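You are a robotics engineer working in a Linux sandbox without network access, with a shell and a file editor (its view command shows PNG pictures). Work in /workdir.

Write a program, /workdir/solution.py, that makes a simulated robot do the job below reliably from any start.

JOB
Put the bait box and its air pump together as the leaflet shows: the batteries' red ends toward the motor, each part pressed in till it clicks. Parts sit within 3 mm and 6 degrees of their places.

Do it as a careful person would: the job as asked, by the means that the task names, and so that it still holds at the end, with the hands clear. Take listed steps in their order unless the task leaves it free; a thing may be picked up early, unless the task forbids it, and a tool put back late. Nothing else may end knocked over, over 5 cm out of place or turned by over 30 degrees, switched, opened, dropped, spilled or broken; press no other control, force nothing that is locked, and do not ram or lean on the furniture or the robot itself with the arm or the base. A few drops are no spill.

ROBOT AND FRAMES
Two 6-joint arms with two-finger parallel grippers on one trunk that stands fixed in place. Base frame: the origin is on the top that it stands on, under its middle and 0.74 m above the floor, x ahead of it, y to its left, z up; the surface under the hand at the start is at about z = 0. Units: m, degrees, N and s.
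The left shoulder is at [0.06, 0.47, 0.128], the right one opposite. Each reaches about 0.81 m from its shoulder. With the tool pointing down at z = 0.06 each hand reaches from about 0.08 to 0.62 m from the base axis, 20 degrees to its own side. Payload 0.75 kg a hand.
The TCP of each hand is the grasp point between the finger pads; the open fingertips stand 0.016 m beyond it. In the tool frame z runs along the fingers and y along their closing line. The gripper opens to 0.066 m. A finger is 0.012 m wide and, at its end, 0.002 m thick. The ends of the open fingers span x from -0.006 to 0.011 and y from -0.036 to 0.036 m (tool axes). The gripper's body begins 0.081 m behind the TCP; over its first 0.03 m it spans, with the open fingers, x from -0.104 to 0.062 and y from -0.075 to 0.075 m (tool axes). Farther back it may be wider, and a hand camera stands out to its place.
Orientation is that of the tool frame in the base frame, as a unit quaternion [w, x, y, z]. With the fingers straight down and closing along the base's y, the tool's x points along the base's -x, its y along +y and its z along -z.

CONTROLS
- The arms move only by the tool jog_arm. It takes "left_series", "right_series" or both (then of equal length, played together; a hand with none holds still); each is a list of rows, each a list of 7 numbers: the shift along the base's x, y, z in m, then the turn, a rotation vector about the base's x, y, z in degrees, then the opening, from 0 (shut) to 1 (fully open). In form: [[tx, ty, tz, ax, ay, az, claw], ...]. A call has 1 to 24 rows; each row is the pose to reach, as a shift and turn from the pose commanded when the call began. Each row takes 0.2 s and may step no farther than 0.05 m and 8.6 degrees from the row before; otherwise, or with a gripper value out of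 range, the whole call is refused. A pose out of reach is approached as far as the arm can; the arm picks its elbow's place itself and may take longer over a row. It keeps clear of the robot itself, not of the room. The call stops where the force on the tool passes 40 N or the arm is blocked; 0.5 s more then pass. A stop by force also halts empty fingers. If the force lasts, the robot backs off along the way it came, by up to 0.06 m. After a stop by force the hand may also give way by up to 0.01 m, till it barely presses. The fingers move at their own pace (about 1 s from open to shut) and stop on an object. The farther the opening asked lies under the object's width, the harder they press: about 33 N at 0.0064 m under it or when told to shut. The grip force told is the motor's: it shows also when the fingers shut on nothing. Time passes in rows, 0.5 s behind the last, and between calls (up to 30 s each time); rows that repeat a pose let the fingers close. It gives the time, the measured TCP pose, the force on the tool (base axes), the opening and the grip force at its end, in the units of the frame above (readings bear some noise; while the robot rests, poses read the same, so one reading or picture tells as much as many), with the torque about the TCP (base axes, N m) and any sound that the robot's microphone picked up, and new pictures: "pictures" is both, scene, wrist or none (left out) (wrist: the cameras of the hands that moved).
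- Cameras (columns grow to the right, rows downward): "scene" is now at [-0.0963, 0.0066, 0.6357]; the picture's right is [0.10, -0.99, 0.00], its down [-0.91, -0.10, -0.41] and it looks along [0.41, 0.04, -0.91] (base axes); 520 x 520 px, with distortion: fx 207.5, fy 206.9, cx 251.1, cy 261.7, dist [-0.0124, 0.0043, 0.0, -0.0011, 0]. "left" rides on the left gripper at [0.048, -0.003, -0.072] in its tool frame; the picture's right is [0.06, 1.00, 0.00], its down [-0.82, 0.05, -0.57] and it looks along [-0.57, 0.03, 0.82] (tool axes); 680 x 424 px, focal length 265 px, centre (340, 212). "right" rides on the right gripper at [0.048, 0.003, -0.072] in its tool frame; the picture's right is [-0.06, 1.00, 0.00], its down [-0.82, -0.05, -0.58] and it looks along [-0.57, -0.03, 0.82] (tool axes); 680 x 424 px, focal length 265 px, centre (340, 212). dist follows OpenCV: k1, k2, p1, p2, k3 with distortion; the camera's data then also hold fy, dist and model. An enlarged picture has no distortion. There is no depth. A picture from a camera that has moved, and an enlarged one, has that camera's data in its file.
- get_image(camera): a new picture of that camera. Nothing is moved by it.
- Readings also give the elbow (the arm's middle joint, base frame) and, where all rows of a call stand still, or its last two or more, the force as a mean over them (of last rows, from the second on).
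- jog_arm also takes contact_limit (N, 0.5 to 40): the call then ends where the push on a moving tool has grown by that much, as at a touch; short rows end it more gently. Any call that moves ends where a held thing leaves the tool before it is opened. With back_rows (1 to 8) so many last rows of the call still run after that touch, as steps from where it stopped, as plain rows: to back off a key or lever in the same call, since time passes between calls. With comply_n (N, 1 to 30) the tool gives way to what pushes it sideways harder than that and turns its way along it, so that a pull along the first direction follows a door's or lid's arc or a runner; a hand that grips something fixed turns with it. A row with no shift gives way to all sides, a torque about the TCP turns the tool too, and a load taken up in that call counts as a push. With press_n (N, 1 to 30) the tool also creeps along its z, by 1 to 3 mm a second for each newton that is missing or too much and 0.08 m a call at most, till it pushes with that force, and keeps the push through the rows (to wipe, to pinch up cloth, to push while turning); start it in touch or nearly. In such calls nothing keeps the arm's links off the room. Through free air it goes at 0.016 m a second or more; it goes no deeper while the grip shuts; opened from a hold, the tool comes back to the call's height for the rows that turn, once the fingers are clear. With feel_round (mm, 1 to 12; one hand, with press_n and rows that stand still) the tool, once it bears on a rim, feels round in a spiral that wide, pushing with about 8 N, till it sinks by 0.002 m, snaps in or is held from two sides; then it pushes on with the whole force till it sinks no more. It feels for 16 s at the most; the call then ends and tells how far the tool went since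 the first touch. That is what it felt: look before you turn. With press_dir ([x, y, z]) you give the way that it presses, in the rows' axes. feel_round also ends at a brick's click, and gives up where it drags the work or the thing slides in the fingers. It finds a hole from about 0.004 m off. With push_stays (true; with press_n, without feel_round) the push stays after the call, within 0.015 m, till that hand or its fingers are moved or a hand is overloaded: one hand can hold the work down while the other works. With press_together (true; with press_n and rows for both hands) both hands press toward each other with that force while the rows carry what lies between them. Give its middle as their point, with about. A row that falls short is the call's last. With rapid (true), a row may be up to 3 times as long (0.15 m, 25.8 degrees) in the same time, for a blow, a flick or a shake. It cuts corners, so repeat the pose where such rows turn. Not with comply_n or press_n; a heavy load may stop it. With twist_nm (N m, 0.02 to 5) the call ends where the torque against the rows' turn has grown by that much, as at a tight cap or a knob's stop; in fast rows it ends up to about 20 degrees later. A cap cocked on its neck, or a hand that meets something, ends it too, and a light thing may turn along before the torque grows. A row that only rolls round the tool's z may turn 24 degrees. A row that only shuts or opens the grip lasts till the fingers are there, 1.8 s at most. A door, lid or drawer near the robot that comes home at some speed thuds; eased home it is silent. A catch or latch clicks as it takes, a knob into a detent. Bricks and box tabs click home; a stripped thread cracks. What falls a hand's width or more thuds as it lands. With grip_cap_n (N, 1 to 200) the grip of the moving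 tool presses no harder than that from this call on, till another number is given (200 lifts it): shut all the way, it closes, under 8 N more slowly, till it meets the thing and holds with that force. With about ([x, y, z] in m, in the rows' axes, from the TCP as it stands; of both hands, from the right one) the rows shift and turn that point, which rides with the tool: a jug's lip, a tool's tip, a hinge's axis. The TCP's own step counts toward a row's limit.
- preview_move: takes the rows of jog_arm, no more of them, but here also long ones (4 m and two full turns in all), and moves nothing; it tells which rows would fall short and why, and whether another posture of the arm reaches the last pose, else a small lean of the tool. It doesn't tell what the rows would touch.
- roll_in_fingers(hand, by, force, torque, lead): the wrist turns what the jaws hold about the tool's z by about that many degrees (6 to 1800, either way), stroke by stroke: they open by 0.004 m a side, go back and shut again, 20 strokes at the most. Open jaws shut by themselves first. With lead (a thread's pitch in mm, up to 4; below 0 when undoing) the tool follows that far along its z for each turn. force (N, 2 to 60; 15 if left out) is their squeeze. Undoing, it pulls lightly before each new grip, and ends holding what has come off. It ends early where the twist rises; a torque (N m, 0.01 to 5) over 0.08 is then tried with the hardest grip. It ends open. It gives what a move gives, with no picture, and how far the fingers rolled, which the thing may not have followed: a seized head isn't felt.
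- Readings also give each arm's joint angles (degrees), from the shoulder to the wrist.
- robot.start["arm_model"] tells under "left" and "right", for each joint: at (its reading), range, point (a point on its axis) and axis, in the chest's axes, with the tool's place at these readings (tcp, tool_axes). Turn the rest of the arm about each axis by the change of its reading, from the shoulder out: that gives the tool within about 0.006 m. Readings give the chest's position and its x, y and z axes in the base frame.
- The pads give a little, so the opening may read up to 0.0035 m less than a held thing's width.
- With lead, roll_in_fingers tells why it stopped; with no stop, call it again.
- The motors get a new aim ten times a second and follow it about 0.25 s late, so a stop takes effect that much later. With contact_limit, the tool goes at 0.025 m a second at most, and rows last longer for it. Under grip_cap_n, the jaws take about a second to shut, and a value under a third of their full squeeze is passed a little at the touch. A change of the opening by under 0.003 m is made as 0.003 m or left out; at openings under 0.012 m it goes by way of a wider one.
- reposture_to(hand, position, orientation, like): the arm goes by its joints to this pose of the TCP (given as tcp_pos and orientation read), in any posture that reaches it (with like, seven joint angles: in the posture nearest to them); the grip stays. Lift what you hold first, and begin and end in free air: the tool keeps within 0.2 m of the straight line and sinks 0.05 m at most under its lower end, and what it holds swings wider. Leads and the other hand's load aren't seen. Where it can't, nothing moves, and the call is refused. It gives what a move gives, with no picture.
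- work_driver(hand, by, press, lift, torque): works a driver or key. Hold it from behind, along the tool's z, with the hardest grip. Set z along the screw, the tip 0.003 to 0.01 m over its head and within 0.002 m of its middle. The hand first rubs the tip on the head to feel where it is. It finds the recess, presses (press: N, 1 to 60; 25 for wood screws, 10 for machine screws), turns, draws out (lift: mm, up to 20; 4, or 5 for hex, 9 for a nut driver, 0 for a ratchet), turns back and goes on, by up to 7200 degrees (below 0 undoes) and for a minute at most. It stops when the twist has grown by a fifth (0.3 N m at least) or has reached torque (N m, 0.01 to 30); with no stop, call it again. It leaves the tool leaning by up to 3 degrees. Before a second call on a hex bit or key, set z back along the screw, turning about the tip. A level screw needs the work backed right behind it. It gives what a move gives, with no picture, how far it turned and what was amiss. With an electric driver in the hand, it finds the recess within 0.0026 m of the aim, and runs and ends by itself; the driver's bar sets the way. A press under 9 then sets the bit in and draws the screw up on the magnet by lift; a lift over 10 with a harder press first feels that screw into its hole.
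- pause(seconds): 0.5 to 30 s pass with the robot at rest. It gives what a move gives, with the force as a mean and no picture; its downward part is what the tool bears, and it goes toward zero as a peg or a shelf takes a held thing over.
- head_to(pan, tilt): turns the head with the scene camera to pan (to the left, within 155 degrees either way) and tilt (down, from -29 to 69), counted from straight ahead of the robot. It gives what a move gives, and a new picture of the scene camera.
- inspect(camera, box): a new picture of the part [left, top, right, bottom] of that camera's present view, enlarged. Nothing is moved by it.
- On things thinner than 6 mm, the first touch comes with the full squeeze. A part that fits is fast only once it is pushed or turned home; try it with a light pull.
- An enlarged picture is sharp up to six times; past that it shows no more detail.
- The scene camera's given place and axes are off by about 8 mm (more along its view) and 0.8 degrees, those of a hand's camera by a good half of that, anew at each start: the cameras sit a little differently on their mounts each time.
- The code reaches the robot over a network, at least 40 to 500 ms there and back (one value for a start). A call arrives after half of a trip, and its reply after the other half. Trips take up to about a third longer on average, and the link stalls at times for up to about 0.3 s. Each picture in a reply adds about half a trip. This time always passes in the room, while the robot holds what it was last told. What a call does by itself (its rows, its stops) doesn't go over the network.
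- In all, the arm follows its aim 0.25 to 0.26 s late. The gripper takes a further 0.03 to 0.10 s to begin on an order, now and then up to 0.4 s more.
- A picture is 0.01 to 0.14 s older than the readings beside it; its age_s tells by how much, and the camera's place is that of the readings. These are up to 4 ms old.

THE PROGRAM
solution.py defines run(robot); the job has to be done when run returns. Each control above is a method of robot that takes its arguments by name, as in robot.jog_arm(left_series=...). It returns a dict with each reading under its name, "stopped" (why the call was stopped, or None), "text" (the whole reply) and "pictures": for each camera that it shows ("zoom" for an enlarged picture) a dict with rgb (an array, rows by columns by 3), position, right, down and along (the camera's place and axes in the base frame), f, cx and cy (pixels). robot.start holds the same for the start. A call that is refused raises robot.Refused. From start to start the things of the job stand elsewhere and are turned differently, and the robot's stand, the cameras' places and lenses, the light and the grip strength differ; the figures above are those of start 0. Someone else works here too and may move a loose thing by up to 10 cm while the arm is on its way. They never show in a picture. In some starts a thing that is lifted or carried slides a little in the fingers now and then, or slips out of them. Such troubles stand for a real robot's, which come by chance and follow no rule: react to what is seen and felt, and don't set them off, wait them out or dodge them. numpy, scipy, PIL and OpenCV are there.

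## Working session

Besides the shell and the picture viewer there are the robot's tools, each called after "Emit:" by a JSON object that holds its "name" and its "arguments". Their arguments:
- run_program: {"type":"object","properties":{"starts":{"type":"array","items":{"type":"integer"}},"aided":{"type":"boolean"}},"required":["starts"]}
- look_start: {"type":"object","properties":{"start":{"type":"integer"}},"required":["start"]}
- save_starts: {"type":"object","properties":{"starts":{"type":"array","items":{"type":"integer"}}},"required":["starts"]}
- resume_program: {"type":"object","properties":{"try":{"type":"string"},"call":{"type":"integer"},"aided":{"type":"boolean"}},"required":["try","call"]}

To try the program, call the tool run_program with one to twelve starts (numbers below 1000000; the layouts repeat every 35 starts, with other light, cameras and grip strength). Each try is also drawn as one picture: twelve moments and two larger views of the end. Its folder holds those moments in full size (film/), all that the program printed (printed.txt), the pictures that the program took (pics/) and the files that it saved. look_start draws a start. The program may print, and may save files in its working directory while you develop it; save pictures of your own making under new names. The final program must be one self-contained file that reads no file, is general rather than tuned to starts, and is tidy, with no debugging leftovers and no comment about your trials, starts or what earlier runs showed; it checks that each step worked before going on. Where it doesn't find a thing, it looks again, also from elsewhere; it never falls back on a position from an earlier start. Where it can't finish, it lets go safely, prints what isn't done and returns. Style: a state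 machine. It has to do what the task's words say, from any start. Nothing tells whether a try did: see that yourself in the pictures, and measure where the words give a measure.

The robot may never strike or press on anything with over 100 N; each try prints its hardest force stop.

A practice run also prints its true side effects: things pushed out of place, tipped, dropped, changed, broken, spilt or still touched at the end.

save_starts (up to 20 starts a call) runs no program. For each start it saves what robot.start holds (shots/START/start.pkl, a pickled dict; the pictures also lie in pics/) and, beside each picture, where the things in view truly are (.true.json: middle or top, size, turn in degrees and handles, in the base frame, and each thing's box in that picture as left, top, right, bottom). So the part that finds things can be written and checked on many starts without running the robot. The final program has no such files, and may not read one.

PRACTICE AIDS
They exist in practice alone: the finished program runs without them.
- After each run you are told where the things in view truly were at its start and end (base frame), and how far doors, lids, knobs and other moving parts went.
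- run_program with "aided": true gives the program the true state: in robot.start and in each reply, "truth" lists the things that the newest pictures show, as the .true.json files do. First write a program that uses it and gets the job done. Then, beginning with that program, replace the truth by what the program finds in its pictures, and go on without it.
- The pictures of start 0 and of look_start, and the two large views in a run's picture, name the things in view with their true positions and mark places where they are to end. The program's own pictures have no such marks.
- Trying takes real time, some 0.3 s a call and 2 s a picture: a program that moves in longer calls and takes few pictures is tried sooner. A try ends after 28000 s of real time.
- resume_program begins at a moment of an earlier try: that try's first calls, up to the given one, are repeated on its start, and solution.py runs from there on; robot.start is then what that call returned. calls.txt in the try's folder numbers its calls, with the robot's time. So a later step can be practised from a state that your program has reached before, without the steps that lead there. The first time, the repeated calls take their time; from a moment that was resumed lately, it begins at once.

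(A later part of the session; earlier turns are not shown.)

```bash
cd /workdir && cat src/c_parts.py
```

```text
# ---------------------------------------------------------------- the parts, in mm

def cradle(x, wings):
    """A black end wall of a battery bay with its low side walls."""
    return [block(DARK, (x - 1.5, x + 1.5), (-16, 16), (10, 30)),
            *(block(DARK, np.add(wings, x), (side * 13.6, side * 16), (10, 24)) for side in (1, -1))]


SHAPES = {
    'box': [block(PALE, (-100, 100), (-70, 70), (0, 84), corner=14, bevel=4)],
    'lid': [block(GREEN, (-101, 101), (-71, 71), (7, 14), corner=13,
                  holes=(post(GREEN, -52, -26, (6.99, 14.01), 45), post(GREEN, 61, -28, (6.99, 14.01), 23))),
            block(GREEN, (4, 16), (-40, 2), (11, 38), bevel=3)],
    'pump': [block(YELLOW, (-82, 82), (-20, 20), (0, 10), bevel=2),
             block(YELLOW, (40, 82), (-20, 20), (10, 44), bevel=4),
             post(OTHER, 61, 0, (44, 55), 6, traced=False),
             *cradle(-77, (0, 9.5)), *cradle(-22, (-9.5, 9.5)), *cradle(33, (-9.5, 0))],
    'battery': [roller(OTHER, (-25, -23.4), 25), roller(BLUE, (-23.4, 10.6), 26), roller(RED, (10.6, 21.7), 26),
                roller(OTHER, (21.7, 23), 25), roller(OTHER, (23, 25), 7, traced=False)],
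    'cover': [block(DARK, (-60, 60), (-20, 20), (0, 33.5), bevel=0.8)],
    'plug': [post(RED, 0, 0, (0, 8), 42, bevel=0.6), post(RED, 0, 0, (8, 11), 54, bevel=0.6),
             post(RED, 0, 0, (11, 29), 21.5, bevel=0.6)],
    'pipe': [block(PALE, (-7, 7), (-7, 73), (126, 140), bevel=3), post(PALE, 0, 66, (112, 126), 14),
             post(PALE, 0, 0, (29, 126), 6), post(OTHER, 0, 0, (24, 29), 9, traced=False), post(BLUE, 0, 0, (0, 24), 16)],
    'stand': [block(WOOD, (-120, 20), (-45, 45), (0, 14)), block(WOOD, (-20, 20), (-20, 20), (0, 50))],
    'leaflet': [Solid(PALE, (0, 70, 133), (420, 4, 302), axes=turn(-28 * DEG * X))],
}

HAND = [block(ROBOT, (-22, 26), (-75, 75), (-112, -76)), block(ROBOT, (-104, -22), (-22, 22), (-135, -81)),
        block(ROBOT, (26, 62), (-10, 10), (-92, -62)), block(ROBOT, (-32, 32), (-32, 32), (-215, -112))]
FIXTURES = [Body('pole', [post(ROBOT, 0, 0, (0, 50), 100), Solid(ROBOT, (-85, 0, 210), (64, 64, 440), axes=turn(-22 * DEG * Y))]),
            *(Body('mount', [post(ROBOT, 45, y, (0, 12), 240), post(ROBOT, 60, y, (12, 170), 200)]) for y in (470, -470))]


class Finger:
    """The outline that one fingertip shows to its own hand's camera."""
    traced, holes, colour = True, (), DARK
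    CORNERS = np.array([[-17.8, 4.5, -30], [-1.4, 0, 16], [8.4, 0, 16], [8.4, 1.9, 16], [14.7, 14.5, -14]]) * MM
    HULLS = (np.array([[-1.4, 0, 16], [8.4, 0, 16], [-1.4, 2, 16], [8.4, 2, 16], [-26, 6, -52], [-26, 26, -52],
                       [21, 5, -40], [21, 25, -40]]) * MM,
             np.array([[x, y, z] for x, z in ((20, -37), (27, -47), (30, -54), (27, -61), (10, -60))
                       for y in (5, 26.5)]) * MM)

    def __init__(self, side, opening):
        self.corners, *self.hulls = [(points + opening / 2 * Y) * (1, side, 1) for points in (self.CORNERS, *self.HULLS)]

    def outline(self, eye, step, hollow=False):
        points, normals = [], []
        for first, last in (self.corners[:2], self.corners[1:3], self.corners[3:]):
            share = np.linspace(0.08, 0.92, int(norm(last - first) / step))[:, None]
            points.append(first + share * (last - first))
            normal = unit(np.cross(last - first, points[-1] - eye))
            normals.append(normal * np.sign(normal @ (first - self.corners.mean(0)))[:, None])
        return np.vstack(points), np.vstack(normals)

    def hit(self, eye, rays):
        return np.full(len(rays), np.inf)

    def shell(self):
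        tip, root = self.hulls[0][:4], self.hulls[0][[4, 6, 5, 7]]
        return np.vstack([tip + share * (root - tip) for share in np.linspace(0, 1.2, 10)])
```

```bash
cd /workdir && cat src/d_vision.py
```

```text
# ---------------------------------------------------------------- pictures

TABLE_COLOUR = np.array([5.22, 5.01, 4.71])
SWELLING = 0.4  # pixels
WORK_AREA = np.array([[-0.06, -0.54], [0.75, 0.63]])


def soft(value):
    return 0.5 + 0.5 * np.tanh(value)


def tint(logs, colour):
    """How far log RGB values lean to a colour; about zero on the colour's border, one well inside it."""
    red, blue = logs[..., 0] - logs[..., 1], logs[..., 2] - logs[..., 1]
    light = logs.max(-1)
    if colour == GREEN:
        return np.minimum((-red - 0.06) / 0.12, (0.04 - blue) / 0.08)
    if colour == YELLOW:
        return np.minimum((-blue - 1.3 * red - 0.27) / 0.2, (red + 0.12) / 0.08)
    if colour == RED:
        return (red + 0.8 * blue - 0.2) / 0.18
    if colour == BLUE:
        return np.minimum((blue - red - 0.25) / 0.25, (blue - 0.06) / 0.12)
    if colour == WOOD:
        return np.min([(red - blue - 0.28) / 0.12, (red - 0.02) / 0.08, -tint(logs, RED), -tint(logs, YELLOW)], 0)
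    if colour == PALE:
        return np.min([(0.35 - np.abs(red - blue)) / 0.14, (red + 0.12) / 0.05, (light - 4.3) / 0.3], 0)
    return (5.3 - light) / 0.4 - np.maximum(light - logs.min(-1) - 0.2, 0) / 0.16 - np.maximum(-red - 0.1, 0) / 0.1


def camera_frame(picture):
    """The camera's pose as read, with x to the right, y down and z along the view."""
    axes = np.c_[picture['right'], picture['down'], picture['along']]
    return pose(picture['position'], Rotation.from_matrix(axes).as_matrix())


class View:
    """A picture, and the link that stands for its pinhole camera."""

    def __init__(self, picture, camera):
        self.rgb, self.focal = picture['rgb'], picture['f']
        self.centre = np.array([picture['cx'], picture['cy']]) - 0.5
        self.camera, self.frame = camera, camera.frame
        self.logs = np.log(cv2.GaussianBlur(self.rgb.astype(np.float32), (0, 0), 0.6) + 10) - camera.colour_cast
        self.size = np.array(self.rgb.shape[1::-1])
        self.robot = []
        self.masked = np.zeros(self.rgb.shape[:2], np.uint8)

    @property
    def eye(self):
        return self.frame[:3, 3]

    def project(self, points):
        local = carry(inverse(self.frame), points)
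        depth = np.maximum(local[..., 2], 0.005)
        return local[..., :2] / depth[..., None] * self.focal + self.centre, depth

    def rays(self, pixels):
        flat = (np.asarray(pixels, float) - self.centre) / self.focal
        return unit(np.concatenate([flat, np.ones_like(flat[..., :1])], -1)) @ self.frame[:3, :3].T

    def at_height(self, pixels, height):
        rays = self.rays(pixels)
        return self.eye + rays * ((height - self.eye[2]) / np.minimum(rays[..., 2:], -1e-3))

    def grid(self, stride, first=(0, 0), last=None):
        """Pixels a stride apart, from a first cell of the grid to a last one."""
        last = self.size // stride if last is None else last
        return np.stack(np.meshgrid(*map(np.arange, first, last)), -1) * stride

    def over_table(self, pixels, height=0.0):
        spots = self.at_height(pixels, height)[..., :2]
        return self.shows(pixels) & ((spots > WORK_AREA[0]) & (spots < WORK_AREA[1])).all(-1)

    def balance(self):
        """Learn the camera's brightness and colour cast from the wood of the table."""
        pixels = self.grid(4)
        pixels = pixels[self.over_table(pixels) & (self.rays(pixels)[..., 2] < -0.6)]
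        logs = self.logs[pixels[:, 1], pixels[:, 0]]
        wood = logs[logs[:, 0] - logs[:, 2] > 0.28]
        if len(wood) > 200:
            cast = (np.median(wood, 0) - TABLE_COLOUR).astype(np.float32)
            self.logs, self.camera.colour_cast = self.logs - cast, self.camera.colour_cast + cast

    def mask(self, points):
        """Leave out the part of the picture that the hull of these points covers."""
        hull = cv2.convexHull(np.clip(self.project(points)[0], -9000, 9000).astype(np.int32))
        cv2.fillConvexPoly(self.masked, hull, 1)
        cv2.polylines(self.masked, [hull], True, 1, 7)

    def shows(self, pixels, margin=4):
        inside = ((pixels >= margin) & (pixels < self.size - margin)).all(-1)
        spots = np.clip(pixels, 0, self.size - 1).astype(int)
        return inside & (self.masked[spots[..., 1], spots[..., 0]] == 0)


@dataclass
class Edges:
    """The visible outline points of some bodies in one view."""
    view: View
    points: np.ndarray
    normals: np.ndarray
    inside: np.ndarray
    outside: np.ndarray
    length: float

    def projected(self):
        """Pixels, outward directions in the picture, and pixels per metre."""
        pixels, depth = self.view.project(self.points)
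        local = self.normals @ self.view.frame[:3, :3]
        return pixels, unit(local[:, :2]), self.view.focal / depth

    def slopes(self, pivot):
        """How each point moves along its outward direction, in pixels, when the bodies are nudged about the pivot."""
        pixels, outward, scale = self.projected()
        slant = (outward * (pixels - self.view.centre)).sum(1) / self.view.focal
        gradient = (np.c_[outward, -slant] * scale[:, None]) @ self.view.frame[:3, :3].T
        return np.c_[gradient, np.cross(self.points - pivot, gradient)]

    def response(self, reach):
        """For each point and each offset within reach: how well an edge there fits the colours expected."""
        pixels, outward, _ = self.projected()
        offsets = np.arange(-reach - 3, reach + 4)
        spots = (pixels[:, None] + offsets[:, None] * outward[:, None]).astype(np.float32)
        along = (outward[:, None, ::-1] * (1, -1)).astype(np.float32)
        logs = np.mean([cv2.remap(self.view.logs, spots + k * along, None, cv2.INTER_LINEAR,
                                  borderMode=cv2.BORDER_REPLICATE) for k in (-1, 0, 1)], 0)
        values = np.exp(logs / 2)
        strength = norm(values[:, 4:-2] - values[:, 2:-4])
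        inner, outer = (logs[:, :-6] + logs[:, 1:-5]) / 2, (logs[:, 6:] + logs[:, 5:-1]) / 2
        match = np.zeros_like(strength)
        for colour in np.unique(self.inside):
            rows = self.inside == colour
            own, beyond = tint(inner[rows], colour), tint(outer[rows], colour)
            match[rows] = soft(3 * own + 1) * soft(3 * (own - beyond) - 2) * soft(2 + (colour == DARK) * 2 - 2 * beyond)
        for colour in set(self.outside) & set(VIVID):
            rows = self.outside == colour
            match[rows] *= 0.15 + 0.85 * soft(2 * tint(outer[rows], colour) + 1.5)
        return strength, match * np.tanh(strength / 0.8) * self.view.shows(spots[:, 3:-3])

    def candidates(self, reach):
        """Offsets and scores of the three best edges near each point."""
        strength, score = self.response(reach)
        before, middle, after = strength[:, :-2], strength[:, 1:-1], strength[:, 2:]
        peaks = np.where((middle >= before) & (middle > after), score[:, 1:-1], 0)
        best = np.argsort(-peaks, axis=1)[:, :3]
        before, middle, after, peaks = (np.take_along_axis(a, best, 1) for a in (before, middle, after, peaks))
        fine = 0.5 * (before - after) / np.minimum(before - 2 * middle + after, -1e-6)
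        return best - reach + 1 + np.clip(fine, -0.5, 0.5), peaks


def visible_edges(view, bodies, others):
    """The outline of the bodies where it stands against another colour and nothing hides it."""
    depth = min(max(norm(body.frame[:3, 3] - view.eye), 0.1) for body in bodies)
    step = np.clip(5 * depth / view.focal, 1.2 * MM, 4 * MM)
    points, normals, inside = (np.concatenate(a) for a in zip(*[body.outline(view.eye, step) for body in bodies]))
    pixels, depth = view.project(points)
    near = view.shows(pixels) & (depth > 0.02)
    points, normals, inside, depth = points[near], normals[near], inside[near], depth[near]
    beside = points + normals * (0.3 * MM + 1.5 * depth / view.focal)[:, None] - view.eye
    met, outside = cast([*bodies, *others, *view.robot], view.eye, unit(beside))
    keep = (met > norm(beside) - 2.5 * MM) & (outside != inside) & ~((outside == ROBOT) & (inside == DARK))
    met, _ = cast([*others, *view.robot], view.eye, unit(points - view.eye))
    keep &= (met > norm(points - view.eye) - 2.5 * MM) & ((inside != OTHER) | np.isin(outside, VIVID))
    keep &= np.isin(inside, VIVID) | (outside != NOTHING) | view.over_table(pixels[near])
    own = cast(bodies, view.eye, unit(points - normals * 0.5 * MM - view.eye))[1]
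    keep &= (own == inside) | (own == NOTHING)
    plain = inside == OTHER
    normals[plain], inside[plain], outside[plain] = -normals[plain], outside[plain], OTHER
    return Edges(view, points[keep], normals[keep], inside[keep], outside[keep], step)


# ---------------------------------------------------------------- fitting shapes to pictures

@dataclass
class Fit:
    """A fitted pose, with the share and the length of the visible outline that lie on edges there."""
    frame: np.ndarray
    evidence: np.ndarray
    share: float
    length: float


def coarse_step(outlines, pivot, covariance, random):
    """Search the prior's range at random for the nudge that lays the outlines on matching edges."""
    spread = np.linalg.cholesky(covariance)
    tables = []
    for edges in outlines:
        slopes = edges.slopes(pivot)
        reach = int(np.clip(2.5 * np.percentile(norm(slopes @ spread), 80), 6, 90))
        tables.append((slopes, reach, edges.response(reach)[1].astype(np.float32)))
    best = np.zeros((1, 6))
    for width in (1.0, 0.5, 0.25, 0.12, 0.06):
        trials = np.vstack([best, best[random.integers(len(best), size=700)] + width * random.normal(size=(700, 6))])
        total = -0.004 * (trials ** 2).sum(1) * sum(len(slopes) for slopes, _, _ in tables)
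        for slopes, reach, score in tables:
            blur = max(1.0, width * reach / 8)
            widened = cv2.GaussianBlur(cv2.dilate(score, np.ones((1, 2 * int(blur / 2) + 1), np.uint8)),
                                       (2 * int(3 * blur) + 1, 1), blur)
            offsets = np.rint(trials @ (slopes @ spread).T).astype(int)
            found = widened[np.arange(len(slopes)), np.clip(offsets + reach, 0, 2 * reach)]
            total += (found * (np.abs(offsets) <= reach)).sum(1)
        best = trials[np.argsort(-total)[:12]]
    return spread @ best[0]


def fit(bodies, frame, prior, views, others=(), search=True):
    """Move bodies that ride on a frame until their outlines lie on the pictures' edges.

    The prior is the information on the frame as given; the evidence returned is that of the pictures alone.
    Blur makes outlines look a little swollen or shrunk, which is fitted along as a seventh unknown.
    """
    start, result = frame, Fit(frame, np.zeros((6, 6)), 0.0, 0.0)
    mounts = [inverse(frame) @ body.frame for body in bodies]

    def outlines():
        moved = [body.at(frame @ mount) for body, mount in zip(bodies, mounts)]
        return [edges for edges in (visible_edges(view, moved, others) for view in views) if len(edges.points) > 3]

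    random = np.random.default_rng(0)
    for narrowing in (1.0, 0.15) if search else ():
        if seen := outlines():
            frame = nudged(frame, coarse_step(seen, frame[:3, 3], np.linalg.inv(prior) * narrowing, random))
    for reach, widths in ((10, (5, 4, 3, 2)), (6, (3, 2, 1.5, 1)), (4, (1.5, 1, 1, 1))):
        if not (seen := outlines()):
            return result
        slopes = np.pad(np.vstack([edges.slopes(frame[:3, 3]) for edges in seen]), ((0, 0), (0, 1)), constant_values=1)
        offsets, scores = (np.vstack(a) for a in zip(*[edges.candidates(reach) for edges in seen]))
        noise = np.concatenate([np.hypot(0.5, 0.2 * MM * edges.projected()[2]) for edges in seen])
        lengths = np.concatenate([np.full(len(edges.points), edges.length) for edges in seen])
        step, behind, known = np.zeros(7), np.r_[difference(frame, start), 0], block_diag(prior, SWELLING ** -2)
        for width in widths:
            misses = offsets - (slopes @ step)[:, None]
            likely = scores * np.exp(-0.5 * (misses / (1.3 * width * noise[:, None])) ** 2)
            likely /= likely.sum(1, keepdims=True) + 0.15
            weight = likely.sum(1) * lengths / 0.012 / noise ** 2
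            evidence = slopes.T @ (slopes * weight[:, None])
            pull = slopes.T @ ((likely * misses).sum(1) * lengths / 0.012 / noise ** 2)
            step += np.linalg.solve(evidence + known, pull - known @ (behind + step))
        frame = nudged(frame, step[:6])
        evidence = evidence[:6, :6] - np.outer(evidence[6, :6], evidence[6, :6]) / (evidence[6, 6] + known[6, 6])
        close = ((np.abs(offsets - (slopes @ step)[:, None]) < 2.2 * noise[:, None]) & (scores > 0.15)).any(1)
        result = Fit(frame, evidence, lengths[close].sum() / lengths.sum(), lengths[close].sum())
    return result
```

```bash
cd /workdir && cat src/e_kin.py src/f_arm.py
```

```text
# ---------------------------------------------------------------- what is believed about poses

class Belief:
    """One Kalman filter over all links: the arms' errors, the cameras' mounts and the poses of the things."""

    def __init__(self):
        self.links, self.covariance = [], np.zeros((0, 0))

    def enrol(self, link):
        self.links.append(link)
        self.covariance = np.pad(self.covariance, (0, 6))
        return slice(len(self.covariance) - 6, len(self.covariance))

    def correct(self, slopes, prior, step, evidence):
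        """Take in a fit that began with this prior and moved by this step."""
        gain = self.covariance @ slopes.T @ prior
        self.covariance -= gain @ (np.linalg.inv(prior) - np.linalg.inv(prior + evidence)) @ gain.T
        self.covariance = (self.covariance + self.covariance.T) / 2
        for link in self.links:
            error = gain[link.rows] @ step
            link.place = link.place @ pose(error[:3], turn(error[3:]))


class Link:
    """A frame that hangs at an uncertain place on its parent and may move on from there in a known way."""

    def __init__(self, belief, parent, place, covariance):
        self.belief, self.motion, self.pivot = belief, pose(), np.zeros(3)
        self.rows = belief.enrol(self)
        self.hang(parent, place, covariance)

    def hang(self, parent, place, covariance):
        """Forget the old place; the covariance is given in the parent's axes."""
        self.parent, self.place = parent, place
        self.fade(0.0)
        self.loosen(covariance)

    def fade(self, memory):
        self.belief.covariance[self.rows] *= memory
        self.belief.covariance[:, self.rows] *= memory

    def loosen(self, covariance):
        """Allow for more shift, and for more turn about the pivot."""
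        axes = np.kron(np.eye(2), self.place[:3, :3].T)
        axes[:3, 3:] = np.cross(self.pivot, self.place[:3, :3]).T
        self.belief.covariance[self.rows, self.rows] += axes @ covariance @ axes.T

    @property
    def origin(self):
        return self.parent.frame @ self.place if self.parent else self.place

    @property
    def frame(self):
        return self.origin @ self.motion

    def slopes(self, pivot):
        """How a point that rides on the link shifts, and the link turns, with each error of the belief."""
        result = self.parent.slopes(pivot) if self.parent else np.zeros((6, len(self.belief.covariance)))
        origin = self.origin
        axes = origin[:3, :3]
        result[:, self.rows] = np.block([[axes, np.cross(axes.T, pivot - origin[:3, 3]).T], [0 * axes, axes]])
        return result


class Camera(Link):
    colour_cast = 0


class Thing(Link):
    """A part or an obstacle. Its parent is a hand, the part that it sits in, or None on the table."""

    def __init__(self, belief, name):
        super().__init__(belief, None, pose(), spread(0, 0))
        self.name, self.found, self.doubted = name, False, False
        self.seat, self.seated = None, False

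    @property
    def root(self):
        """The thing on the table or in a hand that this one rides on, or the thing itself."""
        return self.parent.root if isinstance(self.parent, Thing) else self

    def put(self, parent, frame, covariance):
        self.hang(parent, inverse(parent.frame) @ frame if parent else frame, covariance)

    @property
    def body(self):
        return Body(self.name, SHAPES[self.name], self.frame)


# ---------------------------------------------------------------- arm kinematics

DOWN = np.diag([-1.0, 1.0, -1.0])


def pointing(yaw, pitch=0.0):
    """Tool axes: fingers down, then leaned by pitch about the closing line, then turned by yaw."""
    return turn(yaw * Z) @ turn(-pitch * Y) @ DOWN


def chain(places, angles):
    """The frames of an arm's six links, the last of which is the tool's."""
    steps = [place @ pose(axes=turn(axis * angle)) for place, axis, angle in zip(places, Kinematics.AXES, angles)]
    return list(itertools.accumulate(steps, np.matmul))


class Kinematics:
    """The ideal arm: swing, shoulder, elbow, forearm roll, wrist pitch and spin, sized by the robot's own model."""
    AXES = (Z, Y, Y, Z, Y, Z)

    def __init__(self, model, chest):
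        joints = [0, 1, 3, 4, 5, 6]
        shoulder, elbow, wrist = np.array(model['point'])[[1, 3, 5]]
        self.shoulder = shoulder + chest
        self.upper, self.fore, self.hand = norm(np.diff([shoulder, elbow, wrist, model['tcp']], axis=0))
        outward = np.cross(model['axis'][1], Z)
        crank = np.arctan2((elbow - shoulder) @ outward, (elbow - shoulder)[2]) - model['at'][1] * DEG
        self.limits = np.radians(model['range'])[joints] + crank * np.c_[[0, 1, -1, 0, 0, 0]]
        self.places = [pose(self.shoulder), pose(), pose(self.upper * Z), pose(self.fore * Z), pose(), pose(self.hand * Z)]

    def tool(self, angles):
        return chain(self.places, angles)[-1]

    def levers(self, angles):
        """How fast the tool rises as each joint turns."""
        links = chain(self.places, angles)
        return np.array([np.cross(link[:3, :3] @ axis, links[-1][:3, 3] - link[:3, 3])[2] for link, axis in zip(links, self.AXES)])

    def solve(self, tools):
        """Joint angles for tool poses, elbow up and wrist unflipped, and the reach that the arm has to spare."""
        fingers, closing = tools[..., :3, 2], tools[..., :3, 1]
        wrist = tools[..., :3, 3] - self.hand * fingers - self.shoulder
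        swing, flat, span = np.arctan2(wrist[..., 1], wrist[..., 0]), norm(wrist[..., :2]), norm(wrist)
        lift = np.arccos(np.clip((self.upper ** 2 + span ** 2 - self.fore ** 2) / (2 * self.upper * span), -1, 1))
        bend = np.arccos(np.clip((span ** 2 - self.upper ** 2 - self.fore ** 2) / (2 * self.upper * self.fore), -1, 1))
        upper = np.arctan2(flat, wrist[..., 2]) - lift
        across = np.stack([-np.sin(swing), np.cos(swing), 0 * swing], -1)
        along = np.stack([np.sin(upper + bend) * np.cos(swing), np.sin(upper + bend) * np.sin(swing),
                          np.cos(upper + bend)], -1)
        hinge = unit(np.cross(along, fingers))
        roll = np.arctan2((np.cross(across, hinge) * along).sum(-1), (across * hinge).sum(-1))
        spin = np.arctan2((np.cross(hinge, closing) * fingers).sum(-1), (hinge * closing).sum(-1))
        pitch = np.arccos(np.clip((along * fingers).sum(-1), -1, 1))
        return np.stack([swing, upper, bend, roll, pitch, spin], -1), self.upper + self.fore - span

    def forearm(self, tools):
        """Where the elbow and the wrist are at these tool poses."""
        swing, upper = np.moveaxis(self.solve(tools)[0][..., :2], -1, 0)
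        way = np.stack([np.sin(upper) * np.cos(swing), np.sin(upper) * np.sin(swing), np.cos(upper)], -1)
        return self.shoulder + self.upper * way, tools[..., :3, 3] - self.hand * tools[..., :3, 2]


# ---------------------------------------------------------------- the robot

OPEN = 0.066
UNEXPLAINED = spread(0.7 * MM, 0.2 * DEG)
SHAKEN = spread(3 * MM, 1 * DEG)
AS_LENGTH = np.array([1, 1, 1, 0.2, 0.2, 0.2])
PLAY = np.array([0.09, 0.62, 0.28, 0.15, 0.16, 0.14]) * DEG
STIFFNESS = np.array([350, 350, 350, 55, 55, 55])
SINK_STEP = 2 * MM


class Trouble(Exception):
    """A step did not go as planned."""


def quaternion_pose(position, wxyz):
    return pose(position, Rotation.from_quat(np.roll(wxyz, -1)).as_matrix())


class Arm:
    """One arm with its gripper and camera. Goals are true poses; the belief turns them into readings."""

    def __init__(self, rig, side):
        self.rig, self.side, start = rig, side, rig.robot.start
        self.kinematics = Kinematics(start['arm_model'][side], np.array(start['chest position']))
        doubts = [spread(2.5 * MM, (0.4 + 0.6 * Z) * DEG)]
        doubts += [spread(0.3 * MM, (0.1 + offset * axis) * DEG)
                   for offset, axis in zip((0.6, 0.6, 3.5, 3.5, 3.5), Kinematics.AXES[1:])]
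        self.joints = []
        for place, doubt in zip(self.kinematics.places, doubts):
            self.joints.append(Link(rig.belief, self.joints[-1] if self.joints else None, place, doubt))
        self.tool = Link(rig.belief, self.joints[-1], pose(), UNEXPLAINED)
        self.reading = quaternion_pose(self.read('tcp_pos'), self.read('orientation'))
        mount = inverse(self.reading) @ camera_frame(start['pictures'][side])
        self.camera = Camera(rig.belief, self.tool, mount, spread(3.5 * MM, 0.5 * DEG))
        self.opening, self.load, self.angles = OPEN, None, None
        self.slack, self.strain, self.shunned = 0 * PLAY, 0 * PLAY, []
        self.track()

    def read(self, name):
        return self.rig.readings[f'{self.side}_{name}']

    def track(self):
        """Follow the readings. What the joint errors don't explain is forgotten as the hand moves on."""
        reading = quaternion_pose(self.read('tcp_pos'), self.read('orientation'))
        memory = np.exp(-norm(difference(reading, self.reading) * AS_LENGTH) / 0.15)
        self.reading, self.angles = reading, self.kinematics.solve(reading)[0]
        for joint, axis, angle in zip(self.joints, Kinematics.AXES, self.angles):
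            joint.motion = pose(axes=turn(axis * angle))
        self.tool.place = nudged(pose(), memory * difference(self.tool.place, pose()))
        self.tool.fade(memory)
        self.tool.loosen((1 - memory ** 2) * UNEXPLAINED)

    def links_at(self, angles):
        """The true frames of the links at these joint readings."""
        return chain([joint.place for joint in self.joints], angles)

    def fingers(self, opening=None):
        opening = self.read('grip_width') if opening is None else opening
        return [Finger(side, opening) for side in (1, -1)]

    def bodies(self):
        """A rough model of the arm, for what it hides in a picture."""
        width = self.read('grip_width') / MM / 2
        fingers = [block(ROBOT, xs, (side * width, side * (width + thick)), zs) for side in (1, -1)
                   for xs, thick, zs in (((-8, 12), 7, (-4, 16)), ((-18, 18), 16, (-30, -4)), ((-28, 30), 27, (-76, -30)))]
        beam = [block(ROBOT, (-45, 45), (-45, 45), (-40, 335))]
        return [Body('hand', HAND + fingers, self.tool.frame), *(Body('arm', beam, self.joints[k].frame) for k in (1, 2))]

    def posture_for(self, goal):
        """The joint readings at which the tool truly is at the goal."""
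        reading = goal
        for _ in range(4):
            reading = reading @ inverse(self.links_at(self.kinematics.solve(reading)[0])[-1] @ self.tool.place) @ goal
        return self.kinematics.solve(reading)[0]

    def rows(self, frames, origin):
        """Rows of a jog, whose rotation vectors run on past a half turn."""
        steps = np.array([difference(frame, origin) for frame in frames])
        for before, vector in zip(steps[:, 3:], steps[1:, 3:]):
            vector[:] = min(vector, vector - 2 * np.pi * unit(vector), key=lambda choice: norm(choice - before))
        return [[*map(float, step / (1, 1, 1, DEG, DEG, DEG)), self.opening / OPEN] for step in steps]

    def drive(self, postures, push=None):
        """Pass through joint postures, taking up each joint's play wherever it turns round.

        With a push, the soft joints are wound up so that the tool bears straight down with that force.
        """
        frames, last = [self.kinematics.tool(self.angles + self.slack + self.strain)], self.angles
        for posture in postures:
            self.slack, last = np.clip(self.slack + 5 * (posture - last), -PLAY, PLAY), posture
            command = posture + self.slack - (push or 0) * self.kinematics.levers(posture) / STIFFNESS
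            frames += line(frames[-1], self.kinematics.tool(command), 0.045, 8 * DEG)
        for first in range(1, len(frames), 20):
            reply = self.rig.call('jog_arm', **{f'{self.side}_series': self.rows(frames[first:first + 20], frames[first - 1])})
            if reply['stopped'] or 'out of reach' in reply['text']:
                self.slack, self.strain = 0 * PLAY, 0 * PLAY
                raise Trouble(f'the {self.side} arm {reply["stopped"] or "fell short"}')
        self.strain = 0 * PLAY if push is None else command - self.angles - self.slack

    def reaches(self, postures):
        """Whether the robot would let the arm pass through these postures."""
        picks = np.unique(np.linspace(0, len(postures) - 1, 24).astype(int))
        rows = self.rows([self.kinematics.tool(postures[k]) for k in picks], self.reading)
        return 'fall short' not in self.rig.call('preview_move', **{f'{self.side}_series': rows})['text']

    def move(self, goal, pace=0.02):
        """Go along a straight line."""
        frames = line(self.reading, self.kinematics.tool(self.posture_for(goal)), pace, 5 * DEG)
        self.drive(self.kinematics.solve(np.array(frames))[0])

    def settle(self, goal, sideways=0.6 * MM, upright=2 * MM, angle=0.5 * DEG):
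        """Work against the joints' friction till the hand is at the goal."""
        for _ in range(7):
            error = difference(goal, self.tool.frame)
            if norm(error[:2]) < sideways and abs(error[2]) < upright and norm(error[3:]) < angle:
                return
            self.move(goal, pace=0.012)
            if goal[2, 3] < self.tool.frame[2, 3] - 3 * MM and self.read('force')[2] > 15:
                raise Trouble(f'the {self.side} hand met something')

    def sink(self, goal, limit, beyond=0.0):
        """Go down the vertical through the goal, pushing harder where held up, and unload again.

        It ends at a click, at the limit of force, or that far beyond the goal; it tells whether it clicked.
        """
        push, clicks = 0.0, self.rig.clicks
        for _ in range(120):
            height = self.tool.frame[2, 3] - goal[2, 3]
            if self.rig.clicks > clicks or height < -beyond or push > limit + 2 or self.read('force')[2] > 36:
                break
            self.drive([self.posture_for(shifted(goal, (height - SINK_STEP) * Z))], min(push, limit))
            missing = self.tool.frame[2, 3] - goal[2, 3] - height + SINK_STEP
            push = max(push + min(1.3 * missing / (self.kinematics.levers(self.angles) ** 2 / STIFFNESS).sum(), 3.5), 0)
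        self.drive([self.angles] * 2)
        return self.rig.clicks > clicks

    def grip(self, opening):
        self.opening = float(np.clip(opening, 0, OPEN))
        self.drive([self.angles])


class Rig:
    """The robot, its latest readings and the belief."""

    def __init__(self, robot):
        self.robot, self.readings, self.belief = robot, dict(robot.start), Belief()
        self.arms = [Arm(self, side) for side in ('left', 'right')]
        self.scene = Camera(self.belief, None, pose(), spread(0, 0))
        self.clicks = 0

    def call(self, control, **arguments):
        try:
            reply = getattr(self.robot, control)(**arguments)
        except self.robot.Refused as refusal:
            raise Trouble(f'{control} was refused: {refusal}') from refusal
        self.readings.update(reply)
        self.clicks += any(sound in str(reply.get('heard')) for sound in ('snap', 'click'))
        for arm in self.arms:
            arm.track()
        return reply

    def turn_head(self, pan, tilt):
        picture = self.call('head_to', pan=pan, tilt=tilt)['pictures']['scene']
        self.scene.hang(None, camera_frame(picture), spread(10 * MM, 0.8 * DEG))
        self.overview = View(picture, self.scene)
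        self.overview.balance()

    def hand_view(self, arm):
        view = View(self.call('get_image', camera=arm.side)['pictures'][arm.side], arm.camera)
        view.robot = [body for other in self.arms if other is not arm for body in other.bodies()]
        for finger in arm.fingers():
            for hull in finger.hulls:
                view.mask(carry(arm.tool.frame, hull))
        return view

    def scene_view(self, points, margin=8):
        """An enlarged scene picture that covers these points."""
        self.overview.frame = self.scene.frame
        pixels, size = self.overview.project(points)[0], self.overview.size
        half = np.clip(np.ptp(pixels, axis=0).max() / 2 + margin, size.min() / 12, size.min() / 2)
        centre = np.clip((pixels.min(0) + pixels.max(0)) / 2, half, size - half)
        box = [int(value) for value in np.r_[centre - half, centre + half]]
        view = View(self.call('inspect', camera='scene', box=box)['pictures']['zoom'], self.scene)
        view.robot = [body for arm in self.arms for body in arm.bodies()]
        return view

    def measure(self, link, body, view, others, share=0.6, search=True, again=True):
        """Fit a body that rides on a link to a view, and learn from the fit if it is a good one.

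        Returns whether the body is there, or None if the view shows too little of it to tell.
        """
        view.frame, pivot = view.camera.frame, body.frame[:3, 3]
        slopes = link.slopes(pivot) - view.camera.slopes(pivot)
        covariance = slopes @ self.belief.covariance @ slopes.T + spread(0.2 * MM, 0.12 * DEG)
        covariance[:3, :3] += np.outer(pivot - view.eye, pivot - view.eye) * 0.005 ** 2
        edges = visible_edges(view, [body], others)
        if len(edges.points) < 8:
            return None
        doubt = np.mean(norm(edges.slopes(pivot) @ np.linalg.cholesky(covariance)) / edges.projected()[2])
        needed = 0.02 + 6 * doubt * search
        if len(edges.points) * edges.length * share < needed:
            return None
        prior = np.linalg.inv(covariance)
        result = fit([body], body.frame, prior, [view], others, search)
        step = difference(result.frame, body.frame)
        surprising = step @ prior @ step > 30
        if result.share < share or result.length < needed:
            return False
        if surprising and again and result.share > 0.88 and result.length > 0.2:
            for arm in self.arms:
                arm.tool.loosen(SHAKEN)
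            return self.measure(link, body, view, others, share, search, again=False)
        if surprising:
            return False
        if again and norm(step * AS_LENGTH) > 0.012:
            # After a long step the slopes are out of date: learn from the view only when they have been taken anew.
            self.belief.correct(slopes, prior, step, 0 * result.evidence)
            return self.measure(link, body.at(link.frame), view, others, share, search, again=False)
        self.belief.correct(slopes, prior, step, result.evidence)
        view.frame = view.camera.frame
        return True
```

```bash
cd /workdir && cat src/g_plan.py src/h_find.py
```

```text
# ---------------------------------------------------------------- holds and seats, in mm

PAD = np.array([3, 0, 8]) * MM
STAND_OFF = pose(-0.07 * Z)
LEANS = (0, 15, -15, 30, -30, 42, -42)
HAND_POINTS = Body('hand', HAND).shell(0.02)


def hand_balls(opening):
    """Centres and radii of balls that cover the hand, in the tool's frame."""
    fingers = np.vstack([Finger(side, opening).shell() for side in (1, -1)])
    return np.vstack([np.c_[fingers, np.zeros(len(fingers))], np.c_[HAND_POINTS, np.full(len(HAND_POINTS), 0.006)]])


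@dataclass(eq=False)
class Hold:
    """The tool's pose in a part's frame, and the width of what lies between the fingers."""
    frame: np.ndarray
    width: float
    opening: float


def holds(pad, closing, width, leans=LEANS, towards=-Z, spare=20):
    """Holds with the pads at a point, leaned about the closing line, with the hand either way round."""
    result = []
    for lean, side in itertools.product(leans, (1, -1)):
        fingers = turn(lean * DEG * closing) @ towards
        axes = np.c_[np.cross(side * closing, fingers), side * closing, fingers]
        result.append(Hold(pose(np.array(pad) * MM - axes @ PAD, axes), width * MM, min((width + spare) * MM, OPEN)))
    return result


def presses(x, y, z, yaws=range(0, 180, 30), opening=0):
    """Holds with the fingertips on a spot."""
    return [hold for yaw in yaws for hold in holds((x, y, z + 8), turn(yaw * DEG * Z) @ Y, opening, LEANS[:3], spare=0)]


def seats(x, y, z, yaws=(0,)):
    return np.array([pose(np.array([x, y, z]) * MM, turn(yaw * DEG * Z)) for yaw in yaws])


HOLDS = {
    'box': holds((0, 66, 70), Y, 8) + holds((0, -66, 70), Y, 8),
    'lid': holds((10, -14, 26), X, 12),
    'pump': holds((54, 0, 28), Y, 40) + holds((61, 11, 41), X, 42, (-33, -39, -45, -51, -57))
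            + holds((48, 8, 22), Z, 44, (0, 20, -20), towards=-Y),
    'battery': holds((0, 0, 0), Y, 26) + holds((0, 0, 0), X, 50),
    'cover': holds((0, 0, 20), Y, 40),
    'pipe': holds((0, 58, 132), X, 14),
    'plug': [hold for yaw in range(0, 180, 30) for hold in holds((0, 0, 22), turn(yaw * DEG * Z) @ X, 21.5, LEANS[:5])],
}
PRESSES = {'lid': presses(10, -6, 38), 'pump': presses(3, 0, 10), 'battery': presses(0, 0, 12.4, [0], opening=8),
           'cover': presses(0, 0, 33.5), 'pipe': presses(0, 64, 140), 'plug': presses(0, 0, 29)}
SEATS = {
    'lid': ('box', [seats(0, 0, 78, (0, 180))]),
    'pump': ('lid', [seats(0, 38, 14)]),
    'battery': ('pump', [seats(5.5, 0, 23), seats(-49.5, 0, 23)]),
    'cover': ('pump', [seats(-22, 0, 10, (0, 180))]),
    'pipe': ('pump', [seats(61, -66, -68)]),
    'plug': ('lid', [seats(-52, -26, 6, range(0, 360, 30))]),
}
IN_STAND = pose(0.0088 * Z, turn(-3 * DEG * X))
RESTS = {'pump': [pose(), pose(0.02 * Z, turn(90 * DEG * X))], 'battery': [pose(0.013 * Z)], 'pipe': []}
LIFT_OUT = {'pipe': 0.075}
LIFT_IN = {'pipe': 0.085}
LIFT = 0.045
RELAY, HOPELESS = 2.0, 50.0
SHRUG = np.array([0, -1, 0, 0, 1, 0]) * DEG
LOW_THINGS = Body('low things', [block(OTHER, (-100, 800), (-600, 600), (-40, 40))])
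RELAY_GRID = np.arange(0.12, 0.46, 0.05), np.arange(-0.33, 0.34, 0.055), range(0, 360, 30)
SITE_GRID = np.arange(0.15, 0.33, 0.025), np.arange(-0.15, 0.11, 0.025), range(0, 180, 15)


# ---------------------------------------------------------------- planning

def clearance(points, radii, bodies, table=True):
    """The least gap that balls around the points of each row leave to the table and to the bodies."""
    flat = points.reshape(-1, 3)
    gaps = flat[:, 2].copy() if table else np.full(len(flat), 0.1)
    for body in bodies:
        size = max(solid.radius + norm(solid.frame[:3, 3]) for solid in body.solids)
        near = norm(flat - body.frame[:3, 3]) < size + 0.08
        if near.any():
            gaps[near] = np.minimum(gaps[near], body.distance(flat[near]))
    return (gaps.reshape(points.shape[:-1]) - radii).min(-1)


def arm_clearance(arm, tools, balls, bodies):
    """The gap that the forearm, and balls that ride on the tool, leave at each tool pose."""
    elbows, wrists = arm.kinematics.forearm(tools)
    forearm = np.stack([elbows + share * (wrists - elbows) for share in np.linspace(0.4, 1, 5)], -2)
    points = balls[..., :3] @ np.swapaxes(tools[..., :3, :3], -1, -2) + tools[..., None, :3, 3]
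    return np.minimum(clearance(points, balls[..., 3], bodies), clearance(forearm, 0.045, bodies))


def strain(arm, tools):
    """How awkward these tool poses are for an arm; infinite where it can't take them."""
    angles, spare = arm.kinematics.solve(tools)
    low, high = arm.kinematics.limits.T
    room = np.minimum(angles - low, high - angles) / DEG - (5, 5, 0, 14, 9, 14)
    lean = np.arccos(np.clip(-tools[..., 2, 2], -1, 1)) / DEG
    cost = (lean / 35) ** 2 + (np.maximum(0.07 - spare, 0) / 0.035) ** 2 + (angles[..., 3] / (70 * DEG)) ** 2
    cost += (np.maximum(1 - room / 12, 0) ** 2).sum(-1) + (np.maximum(40 - angles[..., 4] / DEG, 0) / 15) ** 2
    for frame, toll in arm.shunned:
        near = (norm(tools[..., :3, 3] - frame[:3, 3]) < 0.03) & ((tools[..., :3, :3] * frame[:3, :3]).sum((-1, -2)) > 2.95)
        cost += np.where(near, toll, 0)
    able = (spare > 0.012) & (room > 0).all(-1) & (angles[..., 4] > 15 * DEG) & (np.abs(angles[..., 3]) < 100 * DEG)
    return np.where(able & (lean < 62) & (np.abs(tools[..., 2, 1]) < 0.35), cost, np.inf)


def effort(arms, choices, frames, lift=LIFT, bodies=()):
    """The cost of taking or setting down a part, indexed by arm, by the part's pose and by hold.

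    It covers the hand in touch, standing off and lifted, and how near it comes to any bodies given.
    """
    tools = np.array(frames)[:, None] @ np.array([hold.frame for hold in choices])
    stations = np.array([tools, tools @ STAND_OFF, pose(lift * Z) @ tools])
    costs = np.array([strain(arm, stations).max(0) for arm in arms])
    for arm, table in zip(arms, costs) if bodies else ():
        able = np.nonzero(np.isfinite(table))
        if len(able[0]):
            balls = np.array([hand_balls(hold.opening) for hold in choices])[able[1]]
            gaps = arm_clearance(arm, stations[:, able[0], able[1]], balls, bodies).min(0)
            table[able] += np.where(gaps > 0.001, (np.maximum(0.012 - gaps, 0) / 0.008) ** 2, np.inf)
    return costs


@dataclass
class Transfer:
    """One arm carries a part to a goal in one hold."""
    cost: float = np.inf
    arm: Arm = None
    hold: Hold = None
    goal: np.ndarray = None


def cheapest(arms, choices, costs, goals):
    a, g, h = np.unravel_index(costs.argmin(), costs.shape)
    return Transfer(costs[a, g, h], arms[a], choices[h], goals[g]) if np.isfinite(costs.min()) else Transfer()


def free_places(name, bodies, xs, ys, yaws):
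    """Resting poses of a part on a grid that leave a gap to all bodies, and a cost for narrow gaps."""
    frames = np.array([pose((x, y, 0), turn(yaw * DEG * Z)) @ rest
                       for x, y, yaw, rest in itertools.product(xs, ys, yaws, RESTS.get(name, [pose()]))]).reshape(-1, 4, 4)
    shell = Body(name, SHAPES[name]).shell(0.03)
    gaps = clearance(shell @ np.swapaxes(frames[:, :3, :3], 1, 2) + frames[:, None, :3, 3], 0, bodies, table=False)
    return frames[gaps > 0.015], (np.maximum(0.06 - gaps[gaps > 0.015], 0) / 0.025) ** 2


def next_transfer(arms, name, source, goals, bodies):
    """The transfer that brings a part to one of its goals or, if that is easier, to a place on the way."""
    take = effort(arms, HOLDS[name], [source], LIFT_OUT.get(name, LIFT), bodies)
    put = effort(arms, HOLDS[name], goals, LIFT_IN.get(name, LIFT), bodies)
    best = cheapest(arms, HOLDS[name], take + put, goals)
    if best.cost < take.min() + put.min() + RELAY + 1:
        return best
    places, tolls = free_places(name, bodies, *RELAY_GRID)
    if not len(places):
        return best
    there, finish = effort(arms, HOLDS[name], places), put.min(1, keepdims=True)
    remaining = (there + finish).min((0, 2)) + tolls + RELAY
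    finish = np.minimum(finish, (there + remaining[:, None]).min(1, keepdims=True) + 2 * RELAY)
    costs = (there + take).min((0, 2)) + (there + finish).min((0, 2)) + tolls + RELAY
    for tried, k in enumerate(np.argsort(costs)[:80]):
        if costs[k] >= best.cost or (tried > 20 and best.arm):
            break
        stop = effort(arms, HOLDS[name], places[k:k + 1], LIFT, bodies)
        relay = cheapest(arms, HOLDS[name], take + stop + (stop + finish).min() + tolls[k] + RELAY, places[k:k + 1])
        best = min(best, relay, key=lambda transfer: transfer.cost)
    return best


def seats_on(lids, name, slot=0):
    """The poses that a part may end in, for each pose that the lid may end in."""
    if name == 'lid':
        return lids[:, None]
    parent, slots = SEATS[name]
    return seats_on(lids, parent)[:, :1] @ slots[slot]


def outlook(arms, lids, parts):
    """For each pose that the lid might end in, a rough cost of bringing the parts there."""
    total = np.zeros(len(lids))
    for part in parts:
        choices, goals = HOLDS[part.name], np.swapaxes(seats_on(lids, part.name), 0, 1)[:2]
        take = effort(arms, choices, [part.frame], LIFT_OUT.get(part.name, LIFT))
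        put = np.min([effort(arms, choices, frames, LIFT_IN.get(part.name, LIFT)) for frames in goals], 0)
        by_relay = np.inf if part.name == 'pipe' else put.min((0, 2)) + RELAY + 2
        total += np.minimum(np.minimum((take + put).min((0, 2)), by_relay), HOPELESS)
        if part.name not in ('lid', 'pipe'):
            grip = carry(part.frame, choices[0].frame[:3, 3])
            local = np.einsum('kji,kj->ki', lids[:, :3, :3], grip - lids[:, :3, 3])
            total += (np.maximum(0.11 - SHAPES['box'][0].distance(local * (1, 1, 0)), 0) / 0.035) ** 2
    return total


def rehearsal(arms, lid, parts, others):
    """The full cost of bringing the parts, in their order, to a lid that ends at this pose."""
    built, total = [Body('box', SHAPES['box'], shifted(lid, -lid[2, 3] * Z))], 0
    for k, part in enumerate(parts):
        goals = seats_on(lid[None], part.name, sum(body.name == part.name for body in built))[0]
        total += min(next_transfer(arms, part.name, part.frame, goals, [*others, *built, *parts[k + 1:]]).cost, HOPELESS)
        built.append(part.at(goals[0]))
    return total


def best_site(arms, box, parts, others, movable):
    """Where the box should stand for the work: a transfer, which has no arm if it can stay, and the lid's seat."""
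    bodies = [*parts, *others]
    places, tolls = free_places('box', bodies, *SITE_GRID)
    places, tolls = np.concatenate([[box], places]), np.r_[0, tolls + 5 + 4 * norm(places[:, :3, 3] - box[:3, 3])]
    lid_seats = SEATS['lid'][1][0]
    costs = np.array([tolls + outlook(arms, places @ seat, parts) for seat in lid_seats])
    take = effort(arms, HOLDS['box'], [box], LIFT, bodies)
    tried = []
    for side, k in zip(*np.unravel_index(np.argsort(costs, axis=None), costs.shape)):
        lid, transfer = places[k] @ lid_seats[side], Transfer(0, goal=box)
        if len(tried) > 7 or any(cost < costs[side, k] + 12 for cost, *_ in tried):
            break
        if k and (not movable or any(norm(difference(lid, other) * AS_LENGTH) < 0.05 for *_, other in tried)):
            continue
        if k:
            goals = places[k] @ seats(0, 0, 0, (0, 180))
            transfer = cheapest(arms, HOLDS['box'], take + effort(arms, HOLDS['box'], goals, LIFT, bodies), goals)
        if transfer.cost < 5:
            tried.append((tolls[k] + rehearsal(arms, lid, parts, others), transfer, lid))
    _, transfer, lid = min(tried, key=lambda trial: trial[0])
    return transfer, inverse(transfer.goal) @ lid


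def spaced(arm, corners):
    """Postures along straight lines in joint space, about one row of a jog apart."""
    postures = []
    for first, last in zip(corners, corners[1:]):
        tools = [arm.links_at(first + share * (last - first))[-1] for share in np.linspace(0, 1, 9)]
        steps = np.array([difference(after, before) for before, after in zip(tools, tools[1:])])
        count = int(8 * max(norm(steps[:, :3]).max() / 0.03, norm(steps[:, 3:]).max() / (6.5 * DEG)) + 0.98)
        postures += [first + (last - first) * (k + 1) / count for k in range(count)]
    return postures or [corners[-1]]


def route(arm, goal, bodies):
    """Postures that bring the tool to the goal, lifting from the shoulder as far as it takes to keep clear."""
    balls = hand_balls(arm.read('grip_width'))
    if arm.load:
        balls = np.vstack([balls, np.pad(arm.load.body.at(arm.load.place).shell(), ((0, 0), (0, 1)))])

    def gaps(tools):
        return np.array([arm_clearance(arm, np.array(tools), balls, group) for group in (bodies, [LOW_THINGS])]).T

    ends, end_gaps = (arm.angles, arm.posture_for(goal)), gaps([arm.tool.frame, goal])
    low, high = arm.kinematics.limits.T
    best, best_slack = None, -np.inf
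    for lifts in sorted(itertools.product((0, 8, 18, 32), repeat=2), key=sum):
        above = [np.clip(end + lift * SHRUG, np.minimum(low + 0.1, end), np.maximum(high - 0.1, end))
                 for end, lift in zip(ends, lifts)]
        postures = spaced(arm, [ends[0], *above, ends[1]])
        ramp = 0.005 * np.arange(len(postures))[:, None]
        need = np.minimum(0.03, np.minimum(end_gaps[0] + ramp, end_gaps[1] + ramp[::-1]))
        slack = (gaps([arm.links_at(angles)[-1] for angles in postures]) - need).min()
        if slack > best_slack:
            best, best_slack = postures, slack
        if slack > -0.002:
            break
    return best


# ---------------------------------------------------------------- finding things by colour and shape

LEVELS = {PALE: (0.6, 1.2, 1.8), DARK: (1.2,)}
ROUGHLY = spread((6 * MM, 6 * MM, 8 * MM), (1 * DEG, 1 * DEG, 8 * DEG))


def bulk(body):
    return max(body.solids, key=lambda solid: solid.half.prod())


class Search:
    """Looks for a group of bodies in a view by sliding drawings of it over the patches of its main colour.

    The bodies are given in the frame of the first; the rests are the poses it may have, but for its place on the table.
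    """

    def __init__(self, view, bodies, rests, others):
        self.view, self.bodies, self.rests, self.others = view, bodies, rests, others
        self.main = bulk(bodies[0])
        self.height = carry(rests[0], self.main.frame[:3, 3])[2]
        self.stride = int(np.clip(np.median(self.main.half) * view.focal / max(view.eye[2], 0.15) / 14, 2, 6))
        self.pixels = view.grid(self.stride)
        self.logs = view.logs[self.pixels[..., 1], self.pixels[..., 0]]
        self.free = self.unexplained()

    def unexplained(self):
        """Where in the picture no known thing could hide the bodies or be taken for them."""
        view, key = self.view, self.main.colour
        rays = view.rays(self.pixels)
        depth, colour = (a.reshape(rays.shape[:2]) for a in cast([*self.others, *view.robot], view.eye, rays.reshape(-1, 3)))
        above = view.eye[2] + np.minimum(depth, 9) * rays[..., 2] > self.height + self.main.half.min()
        taken = np.isin(colour, [key, ROBOT] if key in VIVID else [PALE, DARK, ROBOT]) | (above & (colour != NOTHING))
        taken = cv2.dilate(np.uint8(taken), None, iterations=1 if key in VIVID else 12 // self.stride)
        return view.over_table(self.pixels, self.height * (key in VIVID)) & (taken == 0)

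    def maps(self, level):
        """For each telling colour of the bodies: 1 where it shows, -1 where it doesn't, 0 where that is unknown."""
        levels = {solid.colour: 0 for body in self.bodies for solid in body.solids if solid.colour in VIVID}
        levels[self.main.colour] = level
        return {colour: np.float32(np.sign(tint(self.logs, colour) - least) * self.free) for colour, least in levels.items()}

    def patches(self, shown):
        """The middles and the bounds of the largest patches."""
        closed = cv2.morphologyEx(np.uint8(shown > 0), cv2.MORPH_CLOSE, None)
        stats, middles = (table[1:] for table in cv2.connectedComponentsWithStats(closed)[2:])
        depths = self.view.project(self.view.at_height(middles * self.stride, self.height))[1]
        areas = stats[:, 4] * (self.stride * depths / self.view.focal) ** 2
        return [(middles[k] * self.stride, (stats[k, :2], stats[k, :2] + stats[k, 2:4])) for k in np.argsort(-areas)[:4]
                if areas[k] > 0.8 * np.sort(self.main.half)[1:].prod() and stats[k, 4] > 20]

    def slide(self, frame, pixel, maps, bounds):
        """Draw the bodies at a pixel and slide the drawing over a patch; gives the best score and its pixel."""
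        bodies = [body.at(self.placed(frame, pixel) @ body.frame) for body in self.bodies]
        outline = self.view.project(np.vstack([body.shell(1) for body in bodies]))[0] / self.stride
        first, last = np.floor(outline.min(0)).astype(int) - 4, np.ceil(outline.max(0)).astype(int) + 5
        if (last - first).max() > 250:
            return -1, pixel
        rays = self.view.rays(self.view.grid(self.stride, first, last))
        drawn = cast(bodies, self.view.eye, rays.reshape(-1, 3))[1].reshape(rays.shape[:2])
        ring = cv2.dilate(np.uint8(drawn == self.main.colour), None, iterations=3) & (drawn == NOTHING)
        corner, end = bounds[0] - (last - first), bounds[1] + (last - first)

        def overlap(image, drawing):
            part = cv2.warpAffine(np.float32(image), np.c_[np.eye(2), -corner], tuple(map(int, end - corner)))
            return cv2.matchTemplate(part, np.float32(drawing), cv2.TM_CCORR)

        def mean(total, drawing):
            return total / np.maximum(overlap(self.free, drawing), drawing.sum() / 2 + 1)

        within = sum(overlap(shown, drawn == colour) for colour, shown in maps.items())
        scores = (mean(within, np.isin(drawn, list(maps))) - mean(overlap(maps[self.main.colour], ring), ring)) / 2
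        _, score, _, place = cv2.minMaxLoc(scores)
        return score, pixel + (corner + place - first) * self.stride

    def placed(self, frame, pixel):
        centre = carry(frame, self.main.frame[:3, 3])
        return shifted(frame, self.view.at_height(pixel, centre[2]) - centre)

    def sightings(self):
        """The likeliest poses with their scores, best first."""
        result = []
        for maps in map(self.maps, LEVELS.get(self.main.colour, (0,))):
            for middle, bounds in self.patches(maps[self.main.colour]):
                trials = [(0, middle, rest) for rest in self.rests]
                for count in (12, 6, 4):
                    trials = [(*self.slide(rest, pixel, maps, bounds), rest) for _, pixel, rest in trials]
                    trials = sorted(trials, key=lambda trial: -trial[0])[:count]
                result += [(score, self.placed(rest, pixel)) for score, pixel, rest in trials]
        return sorted(result, key=lambda sighting: -sighting[0])[:16]

    def best(self, share):
        """The resting pose whose outline fits best, or None if too small a share of it fits."""
        best, merit, ranked = None, 0, self.sightings()
        least = 0.08 if self.main.colour in VIVID else 0.18
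        for score, frame in ranked:
            if score > max(0.65 * share, ranked[0][0] - 0.15):
                first, *riders = [body.at(frame @ body.frame) for body in self.bodies]
                result = fit([first], frame, np.linalg.inv(ROUGHLY), [self.view], self.others + riders)
                if result.share > share and result.length > least and result.share + score > merit:
                    pixel = self.view.project(carry(result.frame, self.main.frame[:3, 3]))[0]
                    best = self.placed(pose(axes=turn(difference(result.frame, frame)[5] * Z)) @ frame, pixel)
                    merit = result.share + score
        return best
```

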